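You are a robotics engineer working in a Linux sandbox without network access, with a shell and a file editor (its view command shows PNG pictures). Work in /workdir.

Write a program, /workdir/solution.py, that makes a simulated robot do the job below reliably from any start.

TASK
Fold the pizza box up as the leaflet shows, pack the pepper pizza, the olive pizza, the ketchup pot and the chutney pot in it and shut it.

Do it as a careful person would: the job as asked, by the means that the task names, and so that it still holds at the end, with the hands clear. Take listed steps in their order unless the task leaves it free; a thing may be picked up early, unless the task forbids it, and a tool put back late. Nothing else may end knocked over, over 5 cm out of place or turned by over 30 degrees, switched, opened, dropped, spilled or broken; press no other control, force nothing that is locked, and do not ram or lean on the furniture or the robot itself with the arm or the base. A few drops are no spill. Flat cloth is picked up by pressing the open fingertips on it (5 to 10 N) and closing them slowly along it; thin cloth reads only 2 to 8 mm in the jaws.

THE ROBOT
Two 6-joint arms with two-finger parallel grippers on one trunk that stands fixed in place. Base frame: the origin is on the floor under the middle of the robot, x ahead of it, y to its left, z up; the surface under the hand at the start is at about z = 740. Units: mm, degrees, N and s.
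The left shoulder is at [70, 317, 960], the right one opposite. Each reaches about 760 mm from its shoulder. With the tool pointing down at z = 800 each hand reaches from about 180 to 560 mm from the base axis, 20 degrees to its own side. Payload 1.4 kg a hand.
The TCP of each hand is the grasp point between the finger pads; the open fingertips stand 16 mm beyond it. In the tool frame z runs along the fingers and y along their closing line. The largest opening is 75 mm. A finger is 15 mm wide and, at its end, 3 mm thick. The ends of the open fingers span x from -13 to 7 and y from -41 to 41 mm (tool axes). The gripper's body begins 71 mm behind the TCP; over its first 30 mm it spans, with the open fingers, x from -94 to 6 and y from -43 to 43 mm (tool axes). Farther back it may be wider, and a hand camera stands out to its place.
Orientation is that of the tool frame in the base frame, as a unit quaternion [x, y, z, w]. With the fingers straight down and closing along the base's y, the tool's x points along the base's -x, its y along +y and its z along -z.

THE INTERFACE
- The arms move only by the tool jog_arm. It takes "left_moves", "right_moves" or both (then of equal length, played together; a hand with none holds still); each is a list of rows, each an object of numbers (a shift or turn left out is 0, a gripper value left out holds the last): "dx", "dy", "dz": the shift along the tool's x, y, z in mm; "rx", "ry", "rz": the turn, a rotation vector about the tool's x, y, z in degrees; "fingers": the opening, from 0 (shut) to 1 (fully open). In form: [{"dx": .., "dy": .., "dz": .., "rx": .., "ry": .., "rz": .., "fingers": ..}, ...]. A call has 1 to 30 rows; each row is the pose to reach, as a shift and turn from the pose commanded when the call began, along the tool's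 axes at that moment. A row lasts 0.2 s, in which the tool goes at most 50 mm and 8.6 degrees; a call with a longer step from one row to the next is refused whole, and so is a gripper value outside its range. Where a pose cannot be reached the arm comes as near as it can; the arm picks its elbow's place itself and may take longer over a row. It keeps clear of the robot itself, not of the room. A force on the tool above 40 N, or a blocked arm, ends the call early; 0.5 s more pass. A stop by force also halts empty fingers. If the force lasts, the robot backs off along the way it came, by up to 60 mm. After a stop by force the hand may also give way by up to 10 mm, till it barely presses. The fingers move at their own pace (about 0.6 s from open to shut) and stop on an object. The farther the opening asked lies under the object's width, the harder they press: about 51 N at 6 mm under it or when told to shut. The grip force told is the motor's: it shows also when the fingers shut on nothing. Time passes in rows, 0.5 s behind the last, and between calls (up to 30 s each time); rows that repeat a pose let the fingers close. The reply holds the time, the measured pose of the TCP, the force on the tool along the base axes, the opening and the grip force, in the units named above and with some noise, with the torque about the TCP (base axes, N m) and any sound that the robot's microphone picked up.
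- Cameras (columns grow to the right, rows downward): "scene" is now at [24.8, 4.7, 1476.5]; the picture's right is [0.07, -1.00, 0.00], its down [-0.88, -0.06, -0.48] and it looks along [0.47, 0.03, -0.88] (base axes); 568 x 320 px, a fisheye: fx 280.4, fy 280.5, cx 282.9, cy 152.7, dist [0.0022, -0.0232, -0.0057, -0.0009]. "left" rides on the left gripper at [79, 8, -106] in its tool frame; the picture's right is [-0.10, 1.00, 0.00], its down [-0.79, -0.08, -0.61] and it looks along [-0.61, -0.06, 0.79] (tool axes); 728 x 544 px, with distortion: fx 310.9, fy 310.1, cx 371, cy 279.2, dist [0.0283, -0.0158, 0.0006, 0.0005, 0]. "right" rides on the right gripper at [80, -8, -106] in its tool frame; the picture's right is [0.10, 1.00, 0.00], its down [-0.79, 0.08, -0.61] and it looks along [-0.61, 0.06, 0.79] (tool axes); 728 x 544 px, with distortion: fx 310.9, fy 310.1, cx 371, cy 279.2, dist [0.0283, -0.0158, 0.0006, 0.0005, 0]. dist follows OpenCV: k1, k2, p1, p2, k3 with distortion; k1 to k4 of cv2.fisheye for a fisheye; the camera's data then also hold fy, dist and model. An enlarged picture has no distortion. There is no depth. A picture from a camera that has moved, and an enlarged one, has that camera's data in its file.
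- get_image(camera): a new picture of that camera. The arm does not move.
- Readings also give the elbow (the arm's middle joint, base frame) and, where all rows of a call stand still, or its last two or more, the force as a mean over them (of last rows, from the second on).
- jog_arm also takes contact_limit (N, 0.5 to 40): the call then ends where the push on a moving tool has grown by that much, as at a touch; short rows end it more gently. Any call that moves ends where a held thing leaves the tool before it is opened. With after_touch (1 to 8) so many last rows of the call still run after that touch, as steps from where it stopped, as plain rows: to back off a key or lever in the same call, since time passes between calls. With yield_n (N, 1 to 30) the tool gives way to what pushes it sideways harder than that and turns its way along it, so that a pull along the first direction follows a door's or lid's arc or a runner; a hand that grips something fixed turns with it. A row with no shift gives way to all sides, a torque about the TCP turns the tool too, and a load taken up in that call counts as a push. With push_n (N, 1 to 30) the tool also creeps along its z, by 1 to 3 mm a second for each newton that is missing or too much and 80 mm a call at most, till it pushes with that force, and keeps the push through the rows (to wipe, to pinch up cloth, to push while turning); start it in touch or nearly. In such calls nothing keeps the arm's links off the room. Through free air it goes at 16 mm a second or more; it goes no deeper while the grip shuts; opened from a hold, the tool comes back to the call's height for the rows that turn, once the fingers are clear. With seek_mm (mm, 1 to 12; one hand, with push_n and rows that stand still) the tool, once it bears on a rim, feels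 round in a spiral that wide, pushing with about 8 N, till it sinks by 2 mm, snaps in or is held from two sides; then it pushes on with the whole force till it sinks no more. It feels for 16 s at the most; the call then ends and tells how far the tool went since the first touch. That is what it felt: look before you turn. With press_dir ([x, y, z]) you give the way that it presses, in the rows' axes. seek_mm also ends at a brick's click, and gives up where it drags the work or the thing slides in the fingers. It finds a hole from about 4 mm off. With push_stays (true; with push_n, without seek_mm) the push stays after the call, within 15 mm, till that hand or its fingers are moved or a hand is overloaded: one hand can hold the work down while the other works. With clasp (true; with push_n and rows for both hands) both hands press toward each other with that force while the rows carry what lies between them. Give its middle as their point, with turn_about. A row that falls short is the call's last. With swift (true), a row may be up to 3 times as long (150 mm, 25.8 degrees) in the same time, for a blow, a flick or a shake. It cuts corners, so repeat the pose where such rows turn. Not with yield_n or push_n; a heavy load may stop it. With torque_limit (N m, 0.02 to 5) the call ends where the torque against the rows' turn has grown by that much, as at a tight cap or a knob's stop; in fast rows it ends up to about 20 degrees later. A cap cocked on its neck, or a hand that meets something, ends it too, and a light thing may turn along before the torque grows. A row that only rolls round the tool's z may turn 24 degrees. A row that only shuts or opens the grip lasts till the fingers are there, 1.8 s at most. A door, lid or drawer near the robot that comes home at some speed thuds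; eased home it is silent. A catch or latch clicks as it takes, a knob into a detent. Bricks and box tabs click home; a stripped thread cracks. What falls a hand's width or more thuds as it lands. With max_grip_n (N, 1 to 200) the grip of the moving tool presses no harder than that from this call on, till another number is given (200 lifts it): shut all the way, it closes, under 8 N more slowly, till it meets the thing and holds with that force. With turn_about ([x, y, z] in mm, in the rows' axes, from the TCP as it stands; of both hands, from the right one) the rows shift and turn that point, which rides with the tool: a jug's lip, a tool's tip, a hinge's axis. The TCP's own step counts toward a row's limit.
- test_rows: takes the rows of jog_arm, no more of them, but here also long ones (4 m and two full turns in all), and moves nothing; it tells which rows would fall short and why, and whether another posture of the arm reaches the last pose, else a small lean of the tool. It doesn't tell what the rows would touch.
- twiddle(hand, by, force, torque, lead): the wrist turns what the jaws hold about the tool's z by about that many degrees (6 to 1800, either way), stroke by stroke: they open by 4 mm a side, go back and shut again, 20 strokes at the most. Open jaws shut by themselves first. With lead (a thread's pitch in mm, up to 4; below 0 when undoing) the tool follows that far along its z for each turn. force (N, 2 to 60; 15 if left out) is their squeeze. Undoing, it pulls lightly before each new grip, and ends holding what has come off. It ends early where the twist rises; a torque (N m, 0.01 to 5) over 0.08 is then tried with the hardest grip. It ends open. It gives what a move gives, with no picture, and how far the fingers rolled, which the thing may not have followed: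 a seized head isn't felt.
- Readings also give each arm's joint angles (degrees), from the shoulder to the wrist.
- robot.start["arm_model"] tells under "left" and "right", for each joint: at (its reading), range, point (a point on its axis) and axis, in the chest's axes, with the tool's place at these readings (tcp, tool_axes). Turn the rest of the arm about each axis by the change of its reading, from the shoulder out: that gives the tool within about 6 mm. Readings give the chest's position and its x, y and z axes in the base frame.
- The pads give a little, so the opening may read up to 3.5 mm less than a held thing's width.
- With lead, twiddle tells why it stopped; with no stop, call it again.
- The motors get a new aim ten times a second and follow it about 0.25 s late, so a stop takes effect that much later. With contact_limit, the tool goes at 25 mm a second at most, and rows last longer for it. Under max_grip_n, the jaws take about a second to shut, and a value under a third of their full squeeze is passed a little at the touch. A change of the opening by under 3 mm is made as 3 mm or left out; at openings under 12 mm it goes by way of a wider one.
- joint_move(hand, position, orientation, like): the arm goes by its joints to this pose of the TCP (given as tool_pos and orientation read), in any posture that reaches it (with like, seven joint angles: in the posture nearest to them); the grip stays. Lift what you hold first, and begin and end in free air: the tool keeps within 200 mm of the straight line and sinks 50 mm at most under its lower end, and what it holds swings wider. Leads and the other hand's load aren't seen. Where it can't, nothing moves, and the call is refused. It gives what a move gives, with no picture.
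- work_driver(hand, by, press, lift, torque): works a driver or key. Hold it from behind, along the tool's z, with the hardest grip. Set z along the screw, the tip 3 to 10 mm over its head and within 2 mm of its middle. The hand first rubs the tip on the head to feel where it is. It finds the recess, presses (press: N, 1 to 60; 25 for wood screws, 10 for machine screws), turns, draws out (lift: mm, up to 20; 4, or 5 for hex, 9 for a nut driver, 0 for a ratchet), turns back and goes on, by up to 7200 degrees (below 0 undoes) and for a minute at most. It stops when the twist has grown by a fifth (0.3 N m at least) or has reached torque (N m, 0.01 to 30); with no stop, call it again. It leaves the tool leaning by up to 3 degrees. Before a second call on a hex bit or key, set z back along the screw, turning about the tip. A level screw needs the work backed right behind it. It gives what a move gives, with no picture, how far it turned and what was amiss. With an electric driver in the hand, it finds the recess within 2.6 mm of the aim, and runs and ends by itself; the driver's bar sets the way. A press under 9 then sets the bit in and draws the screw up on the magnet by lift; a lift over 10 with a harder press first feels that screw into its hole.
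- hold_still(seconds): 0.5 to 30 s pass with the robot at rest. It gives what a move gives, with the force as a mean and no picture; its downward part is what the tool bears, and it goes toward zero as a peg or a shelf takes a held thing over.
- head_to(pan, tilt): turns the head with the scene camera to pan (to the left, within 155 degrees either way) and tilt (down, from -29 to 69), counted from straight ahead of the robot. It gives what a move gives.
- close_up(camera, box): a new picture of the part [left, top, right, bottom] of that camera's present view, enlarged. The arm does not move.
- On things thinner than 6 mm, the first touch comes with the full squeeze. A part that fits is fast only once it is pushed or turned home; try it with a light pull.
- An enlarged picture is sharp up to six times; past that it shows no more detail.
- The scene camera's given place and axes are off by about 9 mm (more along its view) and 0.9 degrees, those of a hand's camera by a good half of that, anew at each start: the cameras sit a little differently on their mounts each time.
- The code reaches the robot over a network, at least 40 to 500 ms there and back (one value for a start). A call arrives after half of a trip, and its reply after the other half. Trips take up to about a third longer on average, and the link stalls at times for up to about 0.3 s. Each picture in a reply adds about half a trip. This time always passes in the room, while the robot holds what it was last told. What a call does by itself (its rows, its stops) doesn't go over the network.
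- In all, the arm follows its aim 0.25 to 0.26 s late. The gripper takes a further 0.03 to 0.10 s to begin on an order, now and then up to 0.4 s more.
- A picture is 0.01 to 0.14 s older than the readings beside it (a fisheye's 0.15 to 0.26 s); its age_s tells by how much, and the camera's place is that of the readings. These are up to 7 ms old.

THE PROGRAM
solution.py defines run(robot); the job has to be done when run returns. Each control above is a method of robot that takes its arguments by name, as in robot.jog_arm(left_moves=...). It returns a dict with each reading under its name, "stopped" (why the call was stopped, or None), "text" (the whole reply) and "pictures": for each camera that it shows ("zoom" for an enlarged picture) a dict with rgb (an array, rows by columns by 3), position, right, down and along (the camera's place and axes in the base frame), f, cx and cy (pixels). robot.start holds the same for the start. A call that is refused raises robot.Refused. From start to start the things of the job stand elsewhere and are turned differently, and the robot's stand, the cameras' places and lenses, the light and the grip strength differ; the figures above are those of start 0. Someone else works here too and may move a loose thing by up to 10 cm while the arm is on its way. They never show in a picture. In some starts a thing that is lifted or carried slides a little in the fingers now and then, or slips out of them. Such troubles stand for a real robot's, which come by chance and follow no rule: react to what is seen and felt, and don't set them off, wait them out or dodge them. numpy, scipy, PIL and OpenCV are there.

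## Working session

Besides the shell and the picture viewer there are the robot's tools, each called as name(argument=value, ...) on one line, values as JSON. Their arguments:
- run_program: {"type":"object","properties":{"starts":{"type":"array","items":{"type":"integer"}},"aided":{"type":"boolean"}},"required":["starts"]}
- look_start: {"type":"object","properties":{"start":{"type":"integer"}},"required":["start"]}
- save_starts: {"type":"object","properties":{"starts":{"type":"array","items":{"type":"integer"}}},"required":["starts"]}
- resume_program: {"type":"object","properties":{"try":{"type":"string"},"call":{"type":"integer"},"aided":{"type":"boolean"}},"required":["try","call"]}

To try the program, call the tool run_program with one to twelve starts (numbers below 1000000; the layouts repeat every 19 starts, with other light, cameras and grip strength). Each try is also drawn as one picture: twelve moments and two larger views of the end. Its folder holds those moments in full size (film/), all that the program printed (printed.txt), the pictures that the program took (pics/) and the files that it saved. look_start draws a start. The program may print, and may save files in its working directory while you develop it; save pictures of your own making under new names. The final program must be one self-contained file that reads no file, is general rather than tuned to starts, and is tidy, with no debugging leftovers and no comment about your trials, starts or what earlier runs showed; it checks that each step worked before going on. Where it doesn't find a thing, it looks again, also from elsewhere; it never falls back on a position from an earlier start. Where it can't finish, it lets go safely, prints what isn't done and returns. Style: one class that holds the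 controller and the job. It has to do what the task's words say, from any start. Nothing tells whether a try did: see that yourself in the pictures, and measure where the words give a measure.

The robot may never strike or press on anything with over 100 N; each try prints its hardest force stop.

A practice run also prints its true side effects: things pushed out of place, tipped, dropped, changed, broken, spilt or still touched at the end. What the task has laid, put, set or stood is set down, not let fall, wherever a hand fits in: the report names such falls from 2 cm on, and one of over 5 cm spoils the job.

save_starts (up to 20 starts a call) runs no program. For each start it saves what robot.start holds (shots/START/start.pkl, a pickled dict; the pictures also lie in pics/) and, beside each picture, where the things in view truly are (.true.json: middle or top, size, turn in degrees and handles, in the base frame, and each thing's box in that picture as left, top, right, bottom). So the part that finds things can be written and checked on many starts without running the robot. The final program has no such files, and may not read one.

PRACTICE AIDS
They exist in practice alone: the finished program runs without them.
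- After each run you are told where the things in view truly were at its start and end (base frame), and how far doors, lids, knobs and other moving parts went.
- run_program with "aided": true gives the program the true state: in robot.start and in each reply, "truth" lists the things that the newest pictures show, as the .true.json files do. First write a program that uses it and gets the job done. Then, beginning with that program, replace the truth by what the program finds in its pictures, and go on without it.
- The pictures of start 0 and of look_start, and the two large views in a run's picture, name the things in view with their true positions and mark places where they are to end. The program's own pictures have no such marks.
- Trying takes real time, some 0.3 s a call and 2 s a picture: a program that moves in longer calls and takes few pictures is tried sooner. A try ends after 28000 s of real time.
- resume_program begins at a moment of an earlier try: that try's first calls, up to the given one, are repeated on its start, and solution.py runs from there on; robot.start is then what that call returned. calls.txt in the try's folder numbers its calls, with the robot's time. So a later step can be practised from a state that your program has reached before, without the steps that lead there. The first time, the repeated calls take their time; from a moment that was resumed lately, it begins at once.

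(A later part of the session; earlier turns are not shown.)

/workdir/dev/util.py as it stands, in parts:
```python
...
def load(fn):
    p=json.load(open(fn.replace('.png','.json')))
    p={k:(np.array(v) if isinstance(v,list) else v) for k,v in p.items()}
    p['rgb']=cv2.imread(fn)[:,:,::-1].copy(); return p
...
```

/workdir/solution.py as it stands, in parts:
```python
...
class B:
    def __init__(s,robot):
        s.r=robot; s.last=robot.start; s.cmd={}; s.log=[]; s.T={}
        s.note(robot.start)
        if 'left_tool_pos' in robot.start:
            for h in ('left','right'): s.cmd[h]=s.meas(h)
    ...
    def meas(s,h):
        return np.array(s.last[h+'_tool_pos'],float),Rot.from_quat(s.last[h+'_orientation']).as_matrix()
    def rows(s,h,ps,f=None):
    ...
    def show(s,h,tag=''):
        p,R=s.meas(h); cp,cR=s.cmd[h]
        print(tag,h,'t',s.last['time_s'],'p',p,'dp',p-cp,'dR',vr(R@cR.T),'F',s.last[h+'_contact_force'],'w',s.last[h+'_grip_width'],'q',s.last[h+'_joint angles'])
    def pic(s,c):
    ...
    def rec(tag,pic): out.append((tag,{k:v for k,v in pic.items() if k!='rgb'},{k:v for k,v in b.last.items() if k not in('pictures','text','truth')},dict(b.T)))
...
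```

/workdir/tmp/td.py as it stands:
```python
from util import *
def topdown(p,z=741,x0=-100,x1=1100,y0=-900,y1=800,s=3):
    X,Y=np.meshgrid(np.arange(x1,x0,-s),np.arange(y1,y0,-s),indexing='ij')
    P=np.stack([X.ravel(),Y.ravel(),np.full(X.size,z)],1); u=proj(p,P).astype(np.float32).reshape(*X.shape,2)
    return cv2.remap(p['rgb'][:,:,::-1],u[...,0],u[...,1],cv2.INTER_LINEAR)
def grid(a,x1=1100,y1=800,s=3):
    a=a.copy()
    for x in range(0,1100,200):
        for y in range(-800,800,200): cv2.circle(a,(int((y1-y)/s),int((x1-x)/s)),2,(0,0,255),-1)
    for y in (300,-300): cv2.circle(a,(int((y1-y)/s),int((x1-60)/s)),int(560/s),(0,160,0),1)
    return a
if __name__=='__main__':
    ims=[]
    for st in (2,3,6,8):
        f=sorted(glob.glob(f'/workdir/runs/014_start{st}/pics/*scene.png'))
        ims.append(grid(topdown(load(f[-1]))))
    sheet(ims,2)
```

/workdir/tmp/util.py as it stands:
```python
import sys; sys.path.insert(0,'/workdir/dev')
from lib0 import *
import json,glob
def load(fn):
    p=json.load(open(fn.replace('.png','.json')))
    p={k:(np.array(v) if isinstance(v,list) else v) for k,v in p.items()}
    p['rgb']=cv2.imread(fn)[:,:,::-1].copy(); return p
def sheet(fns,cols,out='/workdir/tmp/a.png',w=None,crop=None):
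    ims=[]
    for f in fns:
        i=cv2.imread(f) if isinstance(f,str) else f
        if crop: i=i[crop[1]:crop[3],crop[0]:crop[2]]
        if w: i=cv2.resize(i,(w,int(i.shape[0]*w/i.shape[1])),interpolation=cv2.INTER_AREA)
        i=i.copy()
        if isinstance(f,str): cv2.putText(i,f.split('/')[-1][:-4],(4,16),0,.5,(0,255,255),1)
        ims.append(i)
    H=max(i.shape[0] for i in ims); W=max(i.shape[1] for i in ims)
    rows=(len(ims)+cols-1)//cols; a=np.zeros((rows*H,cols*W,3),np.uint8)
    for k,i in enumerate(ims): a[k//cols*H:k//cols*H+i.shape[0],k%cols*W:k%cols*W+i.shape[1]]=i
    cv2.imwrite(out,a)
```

View /workdir/tmp/a.png

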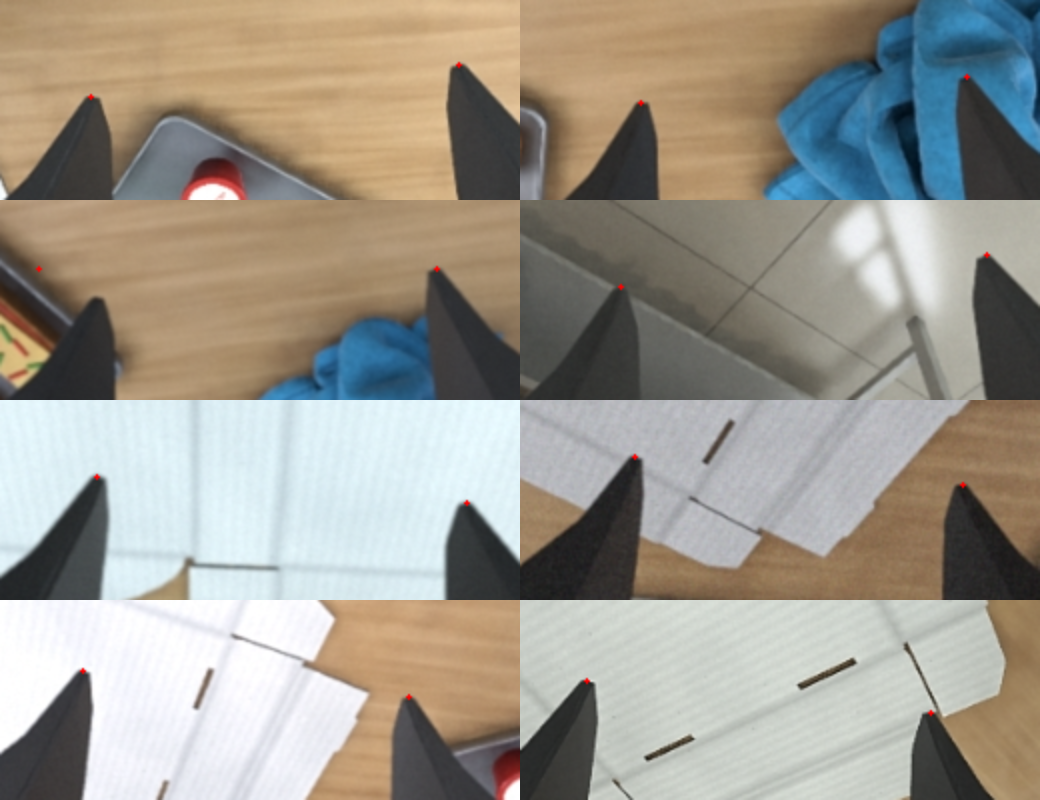

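```bash
cd /workdir && mkdir -p src && cat > src/a_head.py <<'EOF'
"""Folds a pizza box from its flat blank, packs two pizzas and two pots into it and shuts it.

Lengths are mm and angles degrees. The box frame has its origin on the table under the middle of the
base, x toward the box's right side, y toward its lid and z up.
"""
import itertools

import cv2
import numpy as np
from scipy.ndimage import map_coordinates
from scipy.optimize import least_squares
from scipy.spatial.transform import Rotation

HANDS = ('left', 'right')
OTHER = {'left': 'right', 'right': 'left'}
TABLE = 740.0
X, Y, Z = np.eye(3)

# The arms: six joints each, the left one mirrored.
MIRROR = {'left': -1, 'right': 1}
JOINT_MIN = np.array([-148.0, -88, 24, -88, 2, -118])
JOINT_MAX = np.array([173.0, 118, 175, 88, 178, 118])
STIFFNESS = np.array([300.0, 380, 300, 13, 14, 11])  # N m / rad
UPPER_ARM, FOREARM, WRIST, ELBOW_BEND = 264.0, 252.3, 73.8, 13.77
WRIST_TO_TCP = np.array([44.0, 0, 166.5])
OPEN, TIP = 75.0, 16.0
PARKED = np.array([-75.0, 0, 95, 85, 90, 0])
PLATFORM = np.array([[-120.0, -395, 850], [162, 395, 897]])
# Balls that fill a finger (x, y beyond its pad, z, radius) and the rest of the hand (x, y, z, radius).
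FINGER_BALLS = np.array([[0, 3, 0, 4], [-18, 3, 0, 4], [-2, 7, -19, 8], [-36, 7, -19, 8], [-8, 14, -44, 14],
                         [-40, 14, -44, 14], [-72, 14, -44, 14], [-15, 16, -66, 20], [-72, 16, -66, 20.0]])
HAND_BALLS = np.array([[-44, 0, -88, 45], [-44, 0, -125, 38], [-44, 0, -166, 42], [82, 0, -115, 26],
                       [42, 0, -125, 16], [5, 0, -130, 16.0]])
LINK_RADII = np.array([40.0, 42, 40, 40, 42, 55, 45, 45])


def mirrored(outline):
    return [(-x, y) for x, y in outline[::-1]]


def symmetric(half):
    return half + mirrored(half)


# The blank. Each panel: its parent, a point on its crease, the axis it folds about, its outline.
PANELS = {
    'base': (None, None, None, symmetric([(101.6, -96.6), (101.6, 96.6)])),
    'front wall': ('base', (0, -96.6), -X, symmetric([(102.4, -146.6), (102.4, -96.6)])),
    'wall top': ('front wall', (0, -146.6), -X, symmetric([(98, -153.3), (98, -146.6)])),
    'inner wall': ('wall top', (0, -153.3), -X, symmetric(
        [(37.6, -199.3), (40.7, -202.6), (71.2, -202.6), (73.7, -199.3), (94.9, -199.3), (97.7, -153.3)])),
    'back wall': ('base', (0, 96.6), X, symmetric([(101.5, 96.6), (101.5, 146.7)])),
    'lid': ('back wall', (0, 146.7), X, symmetric([(97.1, 146.7), (97.1, 329.5)])),
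    'flap': ('lid', (0, 329.5), X, symmetric([(92, 329.5), (80.3, 371.4)])),
}
SIDES = {'right': 1, 'left': -1}
for _side, _sign in SIDES.items():
    _flip = list if _sign > 0 else mirrored
    PANELS.update({
        f'{_side} side': ('base', (_sign * 101.6, 0), -_sign * Y, _flip(
            [(101.6, -93.1), (151.5, -93.1), (151.5, 93.1), (101.6, 93.1)])),
        f'{_side} front ear': (f'{_side} side', (0, -93.1), -X, _flip(
            [(104.8, -93.1), (104.8, -151.8), (138.3, -151.8), (148.8, -133), (148.8, -93.1)])),
        f'{_side} back ear': (f'{_side} side', (0, 93.1), X, _flip(
            [(105, 93.1), (149.2, 93.1), (149.2, 130), (139.3, 149.5), (105, 149.5)])),
        f'{_side} wing': ('lid', (_sign * 97.1, 0), -_sign * Y, _flip(
            [(97.1, 153), (104.8, 154.2), (112.9, 159.3), (122, 168.8), (131.2, 182), (139.3, 198.3),
             (139.3, 306), (97.1, 322.8)])),
    })
SLOT = [(37.2, -92), (74.5, -92), (74.5, -87), (37.2, -87)]
CARD = 3.0


def vec(*values):
    return np.array(values, float)


def unit(v):
    return v / np.linalg.norm(v, axis=-1, keepdims=True)


def turn(vector):
    """Rotation matrices of rotation vectors in degrees."""
    v = np.radians(np.asarray(vector, float))
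    return Rotation.from_rotvec(v.reshape(-1, 3)).as_matrix().reshape(v.shape + (3,))


def turn_vector(matrix):
    return np.degrees(Rotation.from_matrix(matrix.reshape(-1, 3, 3)).as_rotvec()).reshape(matrix.shape[:-1])


def about(axis, angle):
    """Rotation matrices about the axis number 0, 1 or 2."""
    a = np.radians(angle)
    m = np.zeros(np.shape(a) + (3, 3))
    i, j = (axis + 1) % 3, (axis + 2) % 3
    m[..., axis, axis] = 1
    m[..., i, i] = m[..., j, j] = np.cos(a)
    m[..., j, i] = np.sin(a)
    m[..., i, j] = -m[..., j, i]
    return m


def apply(matrix, v):
    return (matrix @ np.asarray(v, float)[..., None])[..., 0]


def cos_sin(angle):
    return np.cos(np.radians(angle)), np.sin(np.radians(angle))


def inside(outline, points):
    a = np.asarray(outline, float)
    b = np.roll(a, -1, 0)
    x, y = points[..., :1], points[..., 1:2]
    crossing = a[:, 0] + (y - a[:, 1]) * (b[:, 0] - a[:, 0]) / (b[:, 1] - a[:, 1] + 1e-12)
    return (((a[:, 1] > y) != (b[:, 1] > y)) & (x < crossing)).sum(-1) % 2 == 1


def box_distance(points, low, high):
    """Signed distance from an upright box."""
    d = np.maximum(low - points, points - high)
    return np.linalg.norm(np.maximum(d, 0), axis=-1) + np.minimum(d.max(-1), 0)


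class Trouble(Exception):
    """A step did not work out."""


class PizzaBoxJob:
    """The controller of both arms and the job."""

    def __init__(self, robot):
        self.robot = robot
        self.reading = robot.start
        self.aim = {hand: self.read_pose(hand) for hand in HANDS}
        self.opening = {hand: OPEN for hand in HANDS}
        self.offsets = {hand: np.zeros(6) for hand in HANDS}
        self.mounts = {camera: np.zeros(6) for camera in HANDS + ('scene',)}
        self.random = np.random.default_rng(0)
        self.box = None
        self.angles = {name: 0.0 for name in PANELS if name != 'base'}
        self.obstacles = {}
        self.rim = self.rim_points()
EOF
cat > src/b_arm.py <<'EOF'

    # ---------------------------------------------------------------- kinematics

    @staticmethod
    def chain(hand, q):
        """The TCP, the tool's axes, and the shoulder, elbow, wrist and roll joints at the joint angles q."""
        s = MIRROR[hand]
        frame = about(2, s * q[..., 0])
        joints = [vec(60, -300 * s, 960) + 20 * frame[..., 0]]
        pitches = np.cumsum(q[..., 1:4], -1) - [0, ELBOW_BEND, 0]
        for i, length in enumerate((UPPER_ARM, FOREARM, WRIST)):
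            link = frame @ about(1, pitches[..., i])
            joints.append(joints[-1] + length * link[..., 2])
        axes = link @ about(0, s * (q[..., 4] - 90)) @ about(2, s * q[..., 5])
        return joints[-1] + axes @ WRIST_TO_TCP, axes, joints

    @staticmethod
    def solve(hand, position, axes):
        """The joint angles for a pose of the TCP; out of reach, the arm is stretched toward it."""
        s = MIRROR[hand]
        w = position - axes @ WRIST_TO_TCP - vec(60, -300 * s, 960)
        swing = np.degrees(np.arctan2(w[..., 1], w[..., 0]))
        m = about(2, -swing) @ axes
        pitch = np.degrees(np.arctan2(m[..., 0, 2], m[..., 2, 2])) % 360
        yaw = np.degrees(np.arcsin(np.clip(-m[..., 1, 2], -1, 1)))
        n = about(0, -yaw) @ about(1, -pitch) @ m
        roll = np.degrees(np.arctan2(n[..., 1, 0], n[..., 0, 0]))
        c, sn = cos_sin(pitch)
        r, z = np.hypot(w[..., 0], w[..., 1]) - 20 - WRIST * sn, w[..., 2] - WRIST * c
        bend = np.arccos(np.clip((r * r + z * z - UPPER_ARM ** 2 - FOREARM ** 2) / (2 * UPPER_ARM * FOREARM), -1, 1))
        shoulder = np.degrees(np.arctan2(r, z) - np.arctan2(FOREARM * np.sin(bend), UPPER_ARM + FOREARM * np.cos(bend)))
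        elbow = np.degrees(bend) + ELBOW_BEND
        return np.stack([s * swing, shoulder, elbow, pitch - shoulder - elbow, 90 + s * yaw, s * roll], -1)

    def joint_margin(self, hand, q):
        q = q - self.offsets[hand]
        return np.minimum(q - JOINT_MIN, JOINT_MAX - q).min(-1)

    def read_pose(self, hand):
        return vec(*self.reading[hand + '_tool_pos']), Rotation.from_quat(self.reading[hand + '_orientation']).as_matrix()

    def joints(self, hand):
        """The true joint angles, by the readings and the calibration."""
        return self.solve(hand, *self.read_pose(hand)) + self.offsets[hand]

    def aimed_joints(self, hand):
        return self.solve(hand, *self.aim[hand]) + self.offsets[hand]

    def pose(self, hand):
        return self.chain(hand, self.joints(hand))[:2]

    def force(self, hand):
        return vec(*self.reading[hand + '_contact_force'])

    def spring(self, hand, q, point, force):
        """How far the soft joints must be aimed past q for a point of the tool to push with this force."""
        position, axes, _ = self.chain(hand, q + np.vstack([np.zeros(6), 0.01 * np.eye(6)]))
        moved = position + axes @ point
        torque = (moved[1:] - moved[0]) @ force / np.radians(0.01) / 1000
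        return np.clip(np.degrees(torque / STIFFNESS), -9.5, 9.5)

    # ---------------------------------------------------------------- motion

    def call(self, control, **arguments):
        reply = getattr(self.robot, control)(**arguments)
        if 'left_tool_pos' in reply:
            self.reading = reply
        return reply

    def play(self, paths, **options):
        """Plays rows of true joint angles and opening (7 numbers each), for one hand or for both together."""
        count = max(len(path) for path in paths.values())
        for first in range(0, count, 30):
            moves, ends = {}, {}
            for hand, path in paths.items():
                rows = np.asarray(path)[np.minimum(np.arange(first, min(first + 30, count)), len(path) - 1)]
                position, axes, _ = self.chain(hand, rows[:, :6] - self.offsets[hand])
                origin, frame = self.aim[hand]
                values = np.c_[(position - origin) @ frame, turn_vector(frame.T @ axes), np.clip(rows[:, 6] / OPEN, 0, 1)]
                moves[hand + '_moves'] = [dict(zip(('dx', 'dy', 'dz', 'rx', 'ry', 'rz', 'fingers'), row))
                                          for row in values.tolist()]
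                ends[hand] = (position[-1], axes[-1]), rows[-1, 6]
            stopped = self.call('jog_arm', **moves, **options)['stopped']
            for hand, (aim, opening) in ends.items():
                self.aim[hand] = self.read_pose(hand) if stopped else aim
                self.opening[hand] = opening
            if stopped:
                return stopped
        return None

    def rows_through(self, hand, waypoints, step=45.0, spin=8.0):
        """Rows from the present aim through the waypoints, straight in the joints between them."""
        rows = [np.r_[self.aimed_joints(hand), self.opening[hand]]]
        for waypoint in waypoints:
            for count in itertools.count(1):
                part = np.linspace(rows[-1], waypoint, count + 1)
                position, axes, _ = self.chain(hand, part[:, :6])
                turns = np.linalg.norm(turn_vector(axes[:-1].transpose(0, 2, 1) @ axes[1:]), axis=1)
                if np.linalg.norm(np.diff(position, axis=0), axis=1).max() <= step and turns.max() <= spin:
                    break
            rows += list(part[1:])
        return rows[1:]

    def waypoint(self, hand, place, axes, opening=None, finger=0, force=(0, 0, 0)):
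        """Joint angles and opening that put a fingertip (-1, 1, or 0 for between them) at a place, pushing."""
        opening = self.opening[hand] if opening is None else opening
        point = vec(0, finger * opening / 2, TIP)
        q = self.solve(hand, place - axes @ point, axes)
        return np.r_[q + self.spring(hand, q, point, vec(*force)), opening]

    def fingertip(self, hand, finger=0):
        position, axes = self.pose(hand)
        return position + axes @ vec(0, finger * self.reading[hand + '_grip_width'] / 2, TIP)

    def move(self, waypoints, step=12.0, rest=0, **options):
        """Moves each hand through its waypoints; a stop by force is trouble."""
        paths = {hand: self.rows_through(hand, points, step) for hand, points in waypoints.items()}
        stopped = self.play({hand: path + path[-1:] * rest for hand, path in paths.items()}, **options)
        if stopped:
            raise Trouble(f'the arm was stopped: {stopped}')

    # ---------------------------------------------------------------- keeping clear

    @staticmethod
    def hand_balls(opening):
        fingers = FINGER_BALLS + [0, opening / 2, 0, 0]
        return np.vstack([fingers, fingers * [1, -1, 1, 1], HAND_BALLS])

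    def arm_balls(self, hand, q, opening):
        """Middles and radii of balls that fill the hand and the arm."""
        position, axes, (shoulder, elbow, wrist, roll) = self.chain(hand, q)
        balls = self.hand_balls(opening)
        links = [(wrist + roll) / 2, wrist, 0.75 * wrist + 0.25 * elbow, (wrist + elbow) / 2,
                 0.25 * wrist + 0.75 * elbow, elbow, (2 * elbow + shoulder) / 3, (elbow + 2 * shoulder) / 3]
        middles = position[..., None, :] + balls[:, :3] @ np.swapaxes(axes, -1, -2)
        return np.concatenate([middles, np.stack(links, -2)], -2), np.r_[balls[:, 3], LINK_RADII]

    def room_distance(self, points):
        """Distance from the platform, the leaflet and whatever else stands on the table."""
        distance = box_distance(points, *PLATFORM)
        for origin, yaw, low, high, lean in self.obstacles.values():
            local = (points - origin) @ about(2, yaw)
            d = box_distance(local, low, high)
            if lean:
                c, s = cos_sin(lean)
                d = np.maximum(d, local[..., 2] * s - (local[..., 1] - low[1]) * c)
            distance = np.minimum(distance, d)
        return distance

    def card_distance(self, points, angles, skip=()):
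        """Distance of points in the box frame from the box's panels."""
        distance = np.full(points.shape[:-1], 1e3)
        for name, (axes, shift) in self.panel_frames(angles).items():
            if name not in skip:
                outline = np.array(PANELS[name][3])
                low, high = np.r_[outline.min(0), 0], np.r_[outline.max(0), CARD]
                distance = np.minimum(distance, box_distance((points - shift) @ axes, low, high))
        return distance

    @staticmethod
    def gap(first, second):
        """The least distance between two sets of balls."""
        (a, ra), (b, rb) = first, second
        squares = (a * a).sum(-1)[..., :, None] + (b * b).sum(-1)[..., None, :] - 2 * a @ np.swapaxes(b, -1, -2)
        return (np.sqrt(np.maximum(squares, 0)) - ra[:, None] - rb).min((-1, -2))

    def clearance(self, hand, q, opening):
        """How far the arm stays from everything at these joint angles, beyond what the other arm needs."""
        middles, radii = self.arm_balls(hand, q, opening)
        other = self.arm_balls(OTHER[hand], self.joints(OTHER[hand]), self.opening[OTHER[hand]])
        distance = np.minimum(self.room_distance(middles), middles[..., 2] - TABLE - 12)
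        if self.box is None:
            distance = np.minimum(distance, middles[..., 2] - TABLE - 100)
        else:
            distance = np.minimum(distance, self.card_distance(self.in_box(middles), self.angles) - 12)
        return np.minimum((distance - radii).min(-1), self.gap((middles, radii), other) - 25)

    def route(self, hand, goal, opening):
        """Waypoints through free air to the goal's joint angles."""
        start = self.aimed_joints(hand)
        width = max(opening, self.opening[hand])
        ends = self.clearance(hand, np.array([start, goal]), width)

        def shortfall(a, b, at_start, at_goal):
            t = np.linspace(0, 1, 14)
            q = a[..., None, :] + (b - a)[..., None, :] * t[:, None]
            tcp = self.chain(hand, q)[0]
            wanted = np.full(tcp.shape[:-1], 30.0)
            for used, end, there in zip((at_start, at_goal), (start, goal), ends):
                if used:
                    away = np.linalg.norm(tcp - self.chain(hand, end)[0], axis=-1)
                    wanted = np.minimum(wanted, there - 2 + 0.25 * away)
            return np.maximum(wanted - self.clearance(hand, q, width), 0).max(-1)

        if shortfall(start, goal, True, True) == 0:
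            return [goal]
        best = (np.inf, None)
        for spread in (0.5, 1.0, 1.0, 1.6):
            lifted = []
            for end in (start, goal):
                q = end + self.random.normal(size=(40, 6)) * spread * [9, 9, 12, 14, 10, 8] + spread * vec(0, -16, 0, 6, 0, 0)
                lifted.append(np.clip(q, JOINT_MIN + 8, JOINT_MAX - 8))
            costs = [40 * shortfall(start[None], lifted[0], True, False) + abs(lifted[0] - start).max(1),
                     40 * shortfall(lifted[1], goal[None], False, True) + abs(lifted[1] - goal).max(1)]
            costs = [cost - np.minimum(self.clearance(hand, q, width), 90) for cost, q in zip(costs, lifted)]
            i, j = (np.argsort(cost)[:7] for cost in costs)
            a, b = lifted[0][i][:, None], lifted[1][j][None]
            total = costs[0][i][:, None] + costs[1][j] + 40 * shortfall(a + 0 * b, b + 0 * a, False, False) + 0.3 * abs(a - b).max(-1)
            k, m = np.unravel_index(total.argmin(), total.shape)
            path = [start, a[k, 0], b[0, m], goal]
            worst = max(shortfall(path[n], path[n + 1], n == 0, n == 2) for n in range(3))
            best = min(best, (worst, path[1:]), key=lambda entry: entry[0])
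            if worst == 0:
                break
        if best[0] > 22:
            raise Trouble(f'no free way for the {hand} arm')
        return best[1]

    def travel(self, hand, goal, rest=0):
        """Goes through free air to a waypoint."""
        self.move({hand: [np.r_[q, goal[6]] for q in self.route(hand, goal[:6], goal[6])]}, 45, rest)

    def park(self, *hands):
        for hand in hands:
            if abs(self.aimed_joints(hand) - PARKED).max() > 8:
                self.travel(hand, np.r_[PARKED, OPEN])

    # ---------------------------------------------------------------- the box's shape

    def box_frame(self, box=None):
        box = self.box if box is None else box
        return np.concatenate([box[..., :2], np.full(box.shape[:-1] + (1,), TABLE)], -1), about(2, box[..., 2])

    def in_box(self, points):
        origin, axes = self.box_frame()
        return (points - origin) @ axes

    def in_room(self, points):
        origin, axes = self.box_frame()
        return origin + np.asarray(points, float) @ axes.T

    @staticmethod
    def panel_frames(angles):
        """For each panel, the turn and shift that take it from the flat blank to its folded place."""
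        frames = {'base': (np.eye(3), np.zeros(3))}
        for name, (parent, crease, axis, _) in PANELS.items():
            if parent:
                axes, shift = frames[parent]
                pivot, fold = vec(*crease, CARD / 2), turn(axis * angles[name])
                frames[name] = axes @ fold, shift + axes @ (pivot - fold @ pivot)
        return frames

    @staticmethod
    def rim_points(spacing=5.0):
        """Points along the cut edges of the flat blank: their panels, places and outward directions."""
        names, places, outward = [], [], []
        loops = [(name, panel[3], 1) for name, panel in PANELS.items()] + [('base', SLOT, -1), ('base', mirrored(SLOT), -1)]
        for name, outline, sign in loops:
            for a, b in zip(np.array(outline), np.roll(outline, -1, 0)):
                count = max(1, int(np.linalg.norm(b - a) / spacing))
                points = a + (b - a) * (np.arange(count)[:, None] + 0.5) / count
                normal = sign * unit(b - a)[::-1] * [1, -1]
                joined = np.any([inside(panel[3], points + 0.7 * normal) for other, panel in PANELS.items() if other != name], 0)
                for point in points[~joined]:
                    names.append(name)
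                    places.append(np.r_[point, CARD / 2])
                    outward.append(np.r_[normal, 0])
        return np.array(names), np.array(places), np.array(outward)
EOF
cat > src/c_see.py <<'EOF'

    # ---------------------------------------------------------------- pictures

    def picture(self, camera):
        """A hand camera's picture without distortion, and with the camera's calibrated place."""
        raw = self.call('get_image', camera=camera)['pictures'][camera]
        lens = vec([raw['f'], 0, raw['cx']], [0, raw['fy'], raw['cy']], [0, 0, 1])
        position, axes = self.read_pose(camera)
        view = {'rgb': cv2.undistort(raw['rgb'], lens, np.array(raw['dist'])), 'camera': camera,
                'f': vec(raw['f'], raw['fy']), 'c': vec(raw['cx'], raw['cy']),
                'q': self.solve(camera, position, axes), 'opening': self.reading[camera + '_grip_width'],
                'given': ((raw['position'] - position) @ axes, axes.T @ vec(raw['right'], raw['down'], raw['along']).T)}
        view['position'], view['axes'] = self.camera_pose(view, self.offsets[camera], self.mounts[camera])
        return view

    def camera_pose(self, view, offsets, mount):
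        position, axes = view['given'][0] + mount[:3], turn(mount[3:]) @ view['given'][1]
        if view['camera'] == 'scene':
            return position, axes
        tcp, tool, _ = self.chain(view['camera'], view['q'] + offsets)
        return tcp + tool @ position, tool @ axes

    @staticmethod
    def project(view, points, slack=None):
        """Pixels and depths of points; the slack shifts and turns the camera."""
        position, axes = view['position'], view['axes']
        if slack is not None:
            position, axes = position + slack[..., None, :3], turn(slack[..., 3:]) @ axes
        local = (points - position) @ axes
        depth = np.maximum(local[..., 2], 1e-3)
        if 'fisheye' not in view:
            return local[..., :2] / depth[..., None] * view['f'] + view['c'], depth
        aside = np.hypot(local[..., 0], local[..., 1]) + 1e-9
        angle = np.arctan2(aside, local[..., 2])
        radius = angle * np.polyval(np.r_[view['fisheye'][::-1], 1], angle ** 2)
        return local[..., :2] * (radius / aside)[..., None] * view['f'] + view['c'], depth

    @staticmethod
    def sample(image, pixels, order=1, outside=0.0):
        return map_coordinates(image, [pixels[..., 1], pixels[..., 0]], order=order, cval=outside)

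    def fit_flat(self, view, spread):
        """Fits a camera's shift and turn to the outline of the flat blank. Gives them, their weights and the
        number of outline points that agree."""
        _, places, outward = self.rim
        origin, frame = self.box_frame()
        points, normals = origin + (places + CARD / 2 * Z) @ frame.T, outward @ frame.T
        rgb = view['rgb'].astype(np.float32)
        blue = cv2.GaussianBlur(rgb[..., 2], (0, 0), 0.7)
        dark = cv2.morphologyEx((rgb.max(2) < 0.45 * np.percentile(blue, 85)).astype(np.uint8), cv2.MORPH_OPEN, np.ones((9, 9)))
        hidden = cv2.dilate(dark, np.ones((9, 9)))
        size = vec(*blue.shape[::-1])

        def outline(slack, every=1):
            pixels, depth = self.project(view, points[::every], slack)
            along = unit(self.project(view, points[::every] + np.cross(Z, normals[::every]), slack)[0] - pixels + 1e-9)
            across = np.stack([-along[..., 1], along[..., 0]], -1)
            return pixels, along, across, (depth > 30) & ((pixels > 5) & (pixels < size - 5)).all(-1)

        def refine(slack):
            for reach in (20, 14, 9, 6, 4, 3):
                pixels, along, across, seen = outline(slack)
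                steps = np.arange(-reach - 1, reach + 1.1, 0.5)
                line = pixels[:, None] + across[:, None] * steps[:, None]
                profile = np.mean([self.sample(blue, line + shift * along[:, None]) for shift in (-2, 0, 2)], 0)
                drop = (profile[:, :-4] - profile[:, 4:]) * (self.sample(hidden, line[:, 2:-2], 0, 1) == 0)
                steps = steps[2:-2]
                best = np.argmax(np.minimum(drop, 60) * np.exp(-(steps / reach) ** 2 / 2) + 0.05 * drop, 1)
                peak = drop[np.arange(len(best)), best]
                seen &= peak > 15
                weight = np.maximum(drop - peak[:, None] / 2, 0) * (abs(steps - steps[best][:, None]) < 2.1)
                target = (pixels * across).sum(1) + weight @ steps / (weight.sum(1) + 1e-9)
                for _ in range(5):
                    trials = slack + np.vstack([np.zeros(6), 0.01 * np.eye(6)])
                    errors = (self.project(view, points[seen], trials)[0] * across[seen]).sum(-1) - target[seen]
                    slopes = (errors[1:] - errors[0]) / 0.01
                    trust = 1 / (1 + (errors[0] / max(reach / 5, 0.7)) ** 2) ** 2
                    prior = np.diag(1.5 * reach / spread ** 2)
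                    weights = slopes * trust @ slopes.T
                    slack = slack - np.linalg.solve(weights + prior, slopes * trust @ errors[0] + prior @ slack)
            return slack, weights, int((abs(errors[0]) < 1).sum())

        guesses = self.random.normal(size=(2500, 6)) * spread * self.random.uniform(0.3, 1.2, (2500, 1))
        pixels, _, across, seen = outline(guesses, 4)
        soft = cv2.GaussianBlur(blue, (0, 0), 4)
        drop = self.sample(soft, pixels - 7 * across) - self.sample(soft, pixels + 7 * across)
        score = (np.clip(drop, -15, 45) * seen * (self.sample(hidden, pixels, 0, 1) == 0)).sum(1)
        return max((refine(guess) for guess in guesses[np.argsort(-score)[:4]]), key=lambda fit: fit[2])

    def fingertip_pixels(self, views):
        """Where the tips of the open fingers show: they stay dark in all pictures of that hand."""
        grey = np.max([view['rgb'].mean(2) for view in views], 0).astype(np.float32)
        tcp, tool, _ = self.chain(views[-1]['camera'], views[-1]['q'] + self.offsets[views[-1]['camera']])
        found = []
        for pixel in self.project(views[-1], tcp + vec([7, -39, TIP], [7, 39, TIP]) @ tool.T)[0]:
            left, top = pixel.astype(int) - 36
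            window = cv2.resize(grey[top:top + 86, left:left + 72], None, fx=4, fy=4, interpolation=cv2.INTER_CUBIC)
            dark = window < (np.percentile(window[-60:], 15) + np.percentile(window, 70)) / 2
            labels = cv2.connectedComponents(cv2.morphologyEx(dark.astype(np.uint8), cv2.MORPH_OPEN, np.ones((9, 9))))[1]
            rows, columns = np.nonzero(labels == 1 + np.bincount(labels[-8:].ravel(), minlength=2)[1:].argmax())
            if len(rows) == 0 or rows.min() == 0:
                return None
            found.append([left + (columns[rows < rows.min() + 10].mean() + 0.5) / 4 - 0.5, top + rows.min() / 4 - 0.5])
        return np.array(found)

    def hand_errors(self, fits, tips, offsets, mount, box):
        """Weighted misfits of a hand's calibration with its pictures of the blank."""
        errors = [offsets / [1.5, 1.5, 2, 3, 3, 3], mount / [5, 5, 6, 0.5, 0.5, 0.5]]
        origin, frame = self.box_frame(box)
        for view, position, axes, whiten in fits:
            p, r = self.camera_pose(view, offsets, mount)
            errors.append(whiten @ np.r_[p - origin - frame @ position, turn_vector(r @ (frame @ axes).T)])
        if tips is not None:
            camera = dict(view, position=view['given'][0] + mount[:3], axes=turn(mount[3:]) @ view['given'][1])
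            errors.append((self.project(camera, vec([7, -39, TIP], [7, 39, TIP]))[0] - tips).ravel() / 0.7)
        return np.concatenate(errors)

    def measure_camera(self, view, spread):
        """A camera's pose in the box frame, by the flat blank, or None."""
        slack, weights, agreeing = self.fit_flat(view, spread)
        if agreeing < 90:
            return None
        scatter = 4 * np.linalg.inv(weights + 1e-4 * np.eye(6)) + np.diag(vec(1.2, 1.2, 1.2, 0.25, 0.25, 0.25) ** 2)
        axes = self.box_frame()[1].T @ turn(slack[3:]) @ view['axes']
        return view, self.in_box(view['position'] + slack[:3]), axes, np.linalg.inv(np.linalg.cholesky(scatter))

    def lookouts(self, hand, count):
        """Unlike postures from which the hand's camera sees much of the blank."""
        n = 1500
        places = self.in_room(self.random.uniform([-170, -260, 90], [170, 200, 150], (n, 3)))
        tilts = self.random.uniform(-38, 38, (n, 3)) * [1, 1, 0]
        axes = turn(tilts) @ about(2, self.random.uniform(-180, 180, n)) @ np.diag([-1.0, 1, -1])
        q = self.solve(hand, places, axes)
        keep = (self.joint_margin(hand, q) > 10) & (self.clearance(hand, q, OPEN) > 45)
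        q, places, axes = q[keep], places[keep], axes[keep]
        outline = self.in_room(self.rim[1][::6])
        outline = outline[outline[:, 0] > PLATFORM[1, 0]]
        local = ((outline - places[:, None]) @ axes - [80, 0, -106]) @ about(1, -37.7)
        seen = ((abs(local[..., 1]) < 1.1 * local[..., 2]) & (local[..., 0] < 0.85 * local[..., 2])
                & (local[..., 0] > -0.15 * local[..., 2]) & (local[..., 2] < 420)).sum(1)
        q = q[np.argsort(-seen)[:max(len(q) // 3, count)]]
        chosen = [q[0]]
        while len(chosen) < min(count, len(q)):
            distances = np.linalg.norm((q[:, None] - np.array(chosen)) * [1.5, 1.5, 1.5, 1, 1, 0.6], axis=-1)
            chosen.append(q[distances.min(1).argmax()])
        return sorted(chosen, key=lambda posture: posture[5])

    def calibrate_hand(self, hand):
        """Finds the hand's joint offsets and its camera's mount from pictures of the flat blank."""
        views, fits, tips = [], [], None
        for q in self.lookouts(hand, 6):
            self.travel(hand, np.r_[q, OPEN], rest=2)
            views.append(self.picture(hand))
            fit = self.measure_camera(views[-1], vec(14, 14, 12, 2.6, 2.6, 2.6) * (1, 0.7, 0.5)[min(len(fits), 2)])
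            if fit:
                fits.append(fit)
                tips = self.fingertip_pixels(views) if len(views) > 2 else None
                values = least_squares(lambda v: self.hand_errors(fits, tips, v[:6], v[6:], self.box), np.zeros(12),
                                       loss='soft_l1', f_scale=2).x
                self.offsets[hand], self.mounts[hand] = values[:6], values[6:]
        if len(fits) < 3:
            raise Trouble(f'the {hand} camera does not make out the blank')
        return fits, tips
EOF
cat > src/d_plan.py <<'EOF'

    # ---------------------------------------------------------------- choosing hands and postures

    @staticmethod
    def tool_axes(push, back=0.0, lean=0.0, flip=1):
        """Fingers down and closing along the way of the push; leaning back from that way, and sideways."""
        upright = np.stack([np.cross(flip * push, -Z), flip * push, -Z], 1)
        return turn(back * np.cross(push, Z)) @ upright @ about(1, lean)

    @staticmethod
    def option(axes, places, opening, finger=0, cost=0.0, **more):
        """One way to do a step: the places that a fingertip passes in the box frame, with the tool's axes."""
        places = np.array(places, float)
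        axes = np.broadcast_to(axes, (len(places), 3, 3))
        return dict(axes=axes, tcp=places - axes @ vec(0, finger * opening / 2, TIP), opening=opening,
                    finger=finger, cost=cost, **more)

    def clear_of_card(self, options, angles, skip, wanted=8.0):
        """The options in which the hand keeps off the panels that it isn't meant to touch."""
        balls = self.hand_balls(options[0]['opening'])
        middles = np.array([o['tcp'][:, None] + balls[:, :3] @ o['axes'].transpose(0, 2, 1) for o in options])
        distance = (self.card_distance(middles, angles, skip) - balls[:, 3]).min((1, 2))
        return [dict(o, cost=o['cost'] + max(wanted - d, 0) / wanted) for o, d in zip(options, distance) if d > 0]

    def rate(self, hand, options, boxes):
        """The cost of each option for a hand, with the box at each of these places; and the joint angles."""
        origin, frame = self.box_frame(boxes)
        frame = frame[:, None, None]
        tcp = origin[:, None, None] + apply(frame, [o['tcp'] for o in options])
        q = self.solve(hand, tcp, frame @ np.array([o['axes'] for o in options]))
        margin = self.joint_margin(hand, q).min(-1)
        usable = (margin > 4) & (abs(np.diff(q[..., 5])).max(-1, initial=0) < 150)
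        middles, radii = self.arm_balls(hand, q[usable], options[0]['opening'])
        room = np.full(margin.shape, -1.0)
        room[usable] = (self.room_distance(middles) - radii).min((-1, -2))
        cost = [o['cost'] for o in options] + np.maximum(1 - (margin - 4) / 12, 0) ** 2 * 2 + np.maximum(1 - (room - 8) / 20, 0) ** 2 * 2
        return np.where(usable & (room > 8), cost, np.inf), q

    def choose(self, works, holds, boxes, fares):
        """The cheapest place for the box, with an option for the working hand and one for the other."""
        best = (np.inf,)
        for hand in HANDS:
            work_cost, work_q = self.rate(hand, works, boxes)
            order = np.argsort(work_cost.min(1) + fares)[:60]
            order = order[np.isfinite(work_cost[order].min(1))]
            if len(order) == 0:
                continue
            hold_cost, hold_q = self.rate(OTHER[hand], holds, boxes[order])
            bound = work_cost[order].min(1) + hold_cost.min(1) + fares[order]
            for m in np.argsort(bound)[:16]:
                if bound[m] >= best[0]:
                    break
                n = order[m]
                i, j = np.argsort(work_cost[n])[:10], np.argsort(hold_cost[m])[:60]
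                first, radii = self.arm_balls(hand, work_q[n, i][:, None], works[0]['opening'])
                gap = self.gap((first, radii), self.arm_balls(OTHER[hand], hold_q[m, j][None], holds[0]['opening'])).min(-1)
                total = fares[n] + work_cost[n, i][:, None] + hold_cost[m, j] + np.maximum(1 - (gap - 25) / 35, 0) ** 2 * 2
                total[gap < 25] = np.inf
                a, b = np.unravel_index(total.argmin(), total.shape)
                if total[a, b] < best[0]:
                    best = (total[a, b], boxes[n], dict(works[i[a]], hand=hand), dict(holds[j[b]], hand=OTHER[hand]))
        return best

    def hold_options(self, spots, angles):
        """Ways to press the base on the table with the shut fingers."""
        options = []
        tilts = [(0, 0)] + list(itertools.product((20, 36), range(0, 360, 45)))
        for spot, (tilt, toward), roll in itertools.product(spots, tilts, range(0, 360, 60)):
            axes = turn(tilt * vec(*cos_sin(toward), 0)) @ about(2, roll) @ np.diag([-1.0, 1, -1])
            options.append(self.option(axes, [vec(*spot[:2], CARD)], 0, cost=spot[2] + (tilt / 50) ** 2, spot=vec(*spot[:2], CARD)))
        return self.clear_of_card(options, angles, ['base'] + [name for name in angles if self.lies_flat(name, angles)])

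    def lies_flat(self, name, angles):
        return name == 'base' or (abs(angles[name]) < 8 and self.lies_flat(PANELS[name][0], angles))
EOF
cat > src/x_dev.py <<'EOF'

import pickle, time, base64, zlib
np.set_printoptions(precision=1, suppress=True, linewidth=220)
SHORT={'lid flap':'flap','left lid wing':'left wing','right lid wing':'right wing'}
class Dev(PizzaBoxJob):
    def __init__(s, robot):
        s.T={}; s.calls=0; s.out=open('log.txt','w'); s.rec=[]; s.truth(robot.start); super().__init__(robot)
    def truth(s,r):
        for t in r.get('truth',[]) or []: s.T[t['name']]=t
    def call(s,control,**kw):
        r=super().call(control,**kw); s.calls+=1; s.truth(r)
        if r.get('stopped'): s.log('STOPPED',r['stopped'])
        for l in r.get('text','').split('\n'):
            if 'sound' in l.lower() or 'click' in l.lower() or 'thud' in l.lower(): s.log('TEXT',l[:150])
        return r
    def log(s,*a): print(f'[{s.calls} {s.reading["time_s"]:.0f}s]',*a,file=s.out,flush=True)
    def tang(s): return {SHORT.get(n[10:],n[10:]):t['now'] for n,t in s.T.items() if 'now' in t and n.startswith('pizza box')}
    def tbox(s): b=s.T['pizza box']; return vec(*b['centre'][:2],b['yaw'])
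    def state(s): return ' '.join(f"{''.join(w[0] for w in n.split()).upper()}={a:.0f}" for n,a in s.tang().items() if abs(a)>.5)+f" box{s.tbox()}"+(f" tilt{s.T['pizza box']['tilt']}" if s.T['pizza box']['tilt'] else '')
    def st(s,tag,h,finger=0):
        fr=s.box_frame()[1]; s.log(tag,h[0],'tip',s.in_box(s.fingertip(h,finger)),'F',s.force(h)@fr,'lag',(s.aimed_joints(h)-s.joints(h))[3:],'w',s.reading[h+'_grip_width'],s.state())
    def snap(s,P=(0,0,20),n=62):
        r=s.call('get_image',camera='scene')['pictures']['scene']
        v=dict(position=np.array(r['position']),axes=vec(r['right'],r['down'],r['along']).T,f=vec(r['f'],r['fy']),c=vec(r['cx'],r['cy']),fisheye=np.array(r['dist']))
        u=np.clip(s.project(v,s.in_room([P]))[0][0],[n,n],[568-n,320-n]); s.call('close_up',camera='scene',box=[int(x) for x in(u[0]-n,u[1]-n,u[0]+n,u[1]+n)]); s.keep()
    def keep(s):
        s.rec.append((s.calls,s.tbox(),s.tang(),{h:s.joints(h) for h in HANDS},dict(s.opening))); pickle.dump(s.rec,open('rec.pkl','wb'))
    def save(s,tag):
        d={k:v for k,v in s.__dict__.items() if k not in('robot','out','rim','reading','rec')}; d['reading']={k:v for k,v in s.reading.items() if k not in('pictures','text','truth','arm_model')}
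        pickle.dump(d,open(f'state_{tag}.pkl','wb')); s.log('SAVED',tag,'call',s.calls)
    def restore(s,blob):
        d=pickle.loads(zlib.decompress(base64.b64decode(blob))); s.__dict__.update(d)
EOF
cat > mk.sh <<'EOF'
#!/bin/bash
# mk.sh experiment.py [state.pkl] : builds a development solution.py
cd /workdir; cat src/[a-w]_*.py src/x_dev.py > solution.py
if [ -n "$2" ]; then python -c "
import base64,zlib,sys; print('BLOB=%r'%base64.b64encode(zlib.compress(open('$2','rb').read())).decode())" >> solution.py; else echo "BLOB=None" >> solution.py; fi
cat $1 >> solution.py; python -m py_compile solution.py
EOF
cat > tmp/lf.py <<'EOF'
from td import *
for st in (3,8):
    f=sorted(glob.glob(f'/workdir/runs/014_start{st}/pics/*scene.png')); out=pickle.load(open(f'/workdir/runs/014_start{st}/out.pkl','rb'))
    print(st,{n:(t['centre'],t.get('yaw')) for n,t in out[-1][3].items() if 'leaflet' in n or 'tray' in n})
for st in (2,6):
    out=pickle.load(open(f'/workdir/runs/014_start{st}/out.pkl','rb')); print(st,{n:(t['centre'],t.get('yaw')) for n,t in out[-1][3].items() if 'leaflet' in n or 'tray' in n})
EOF
cd tmp; python lf.py
```

```text
3 {'box leaflet': ([541.0, -304.0, 873.0], -142.0), 'serving tray': ([608.0, 194.0, 747.0], -1.0)}
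8 {'box leaflet': ([530.0, -304.0, 873.0], -144.0), 'serving tray': ([719.0, 91.0, 747.0], -180.0)}
2 {'box leaflet': ([796.0, -202.0, 873.0], -97.0), 'serving tray': ([481.0, 157.0, 747.0], 27.0)}
6 {}
```

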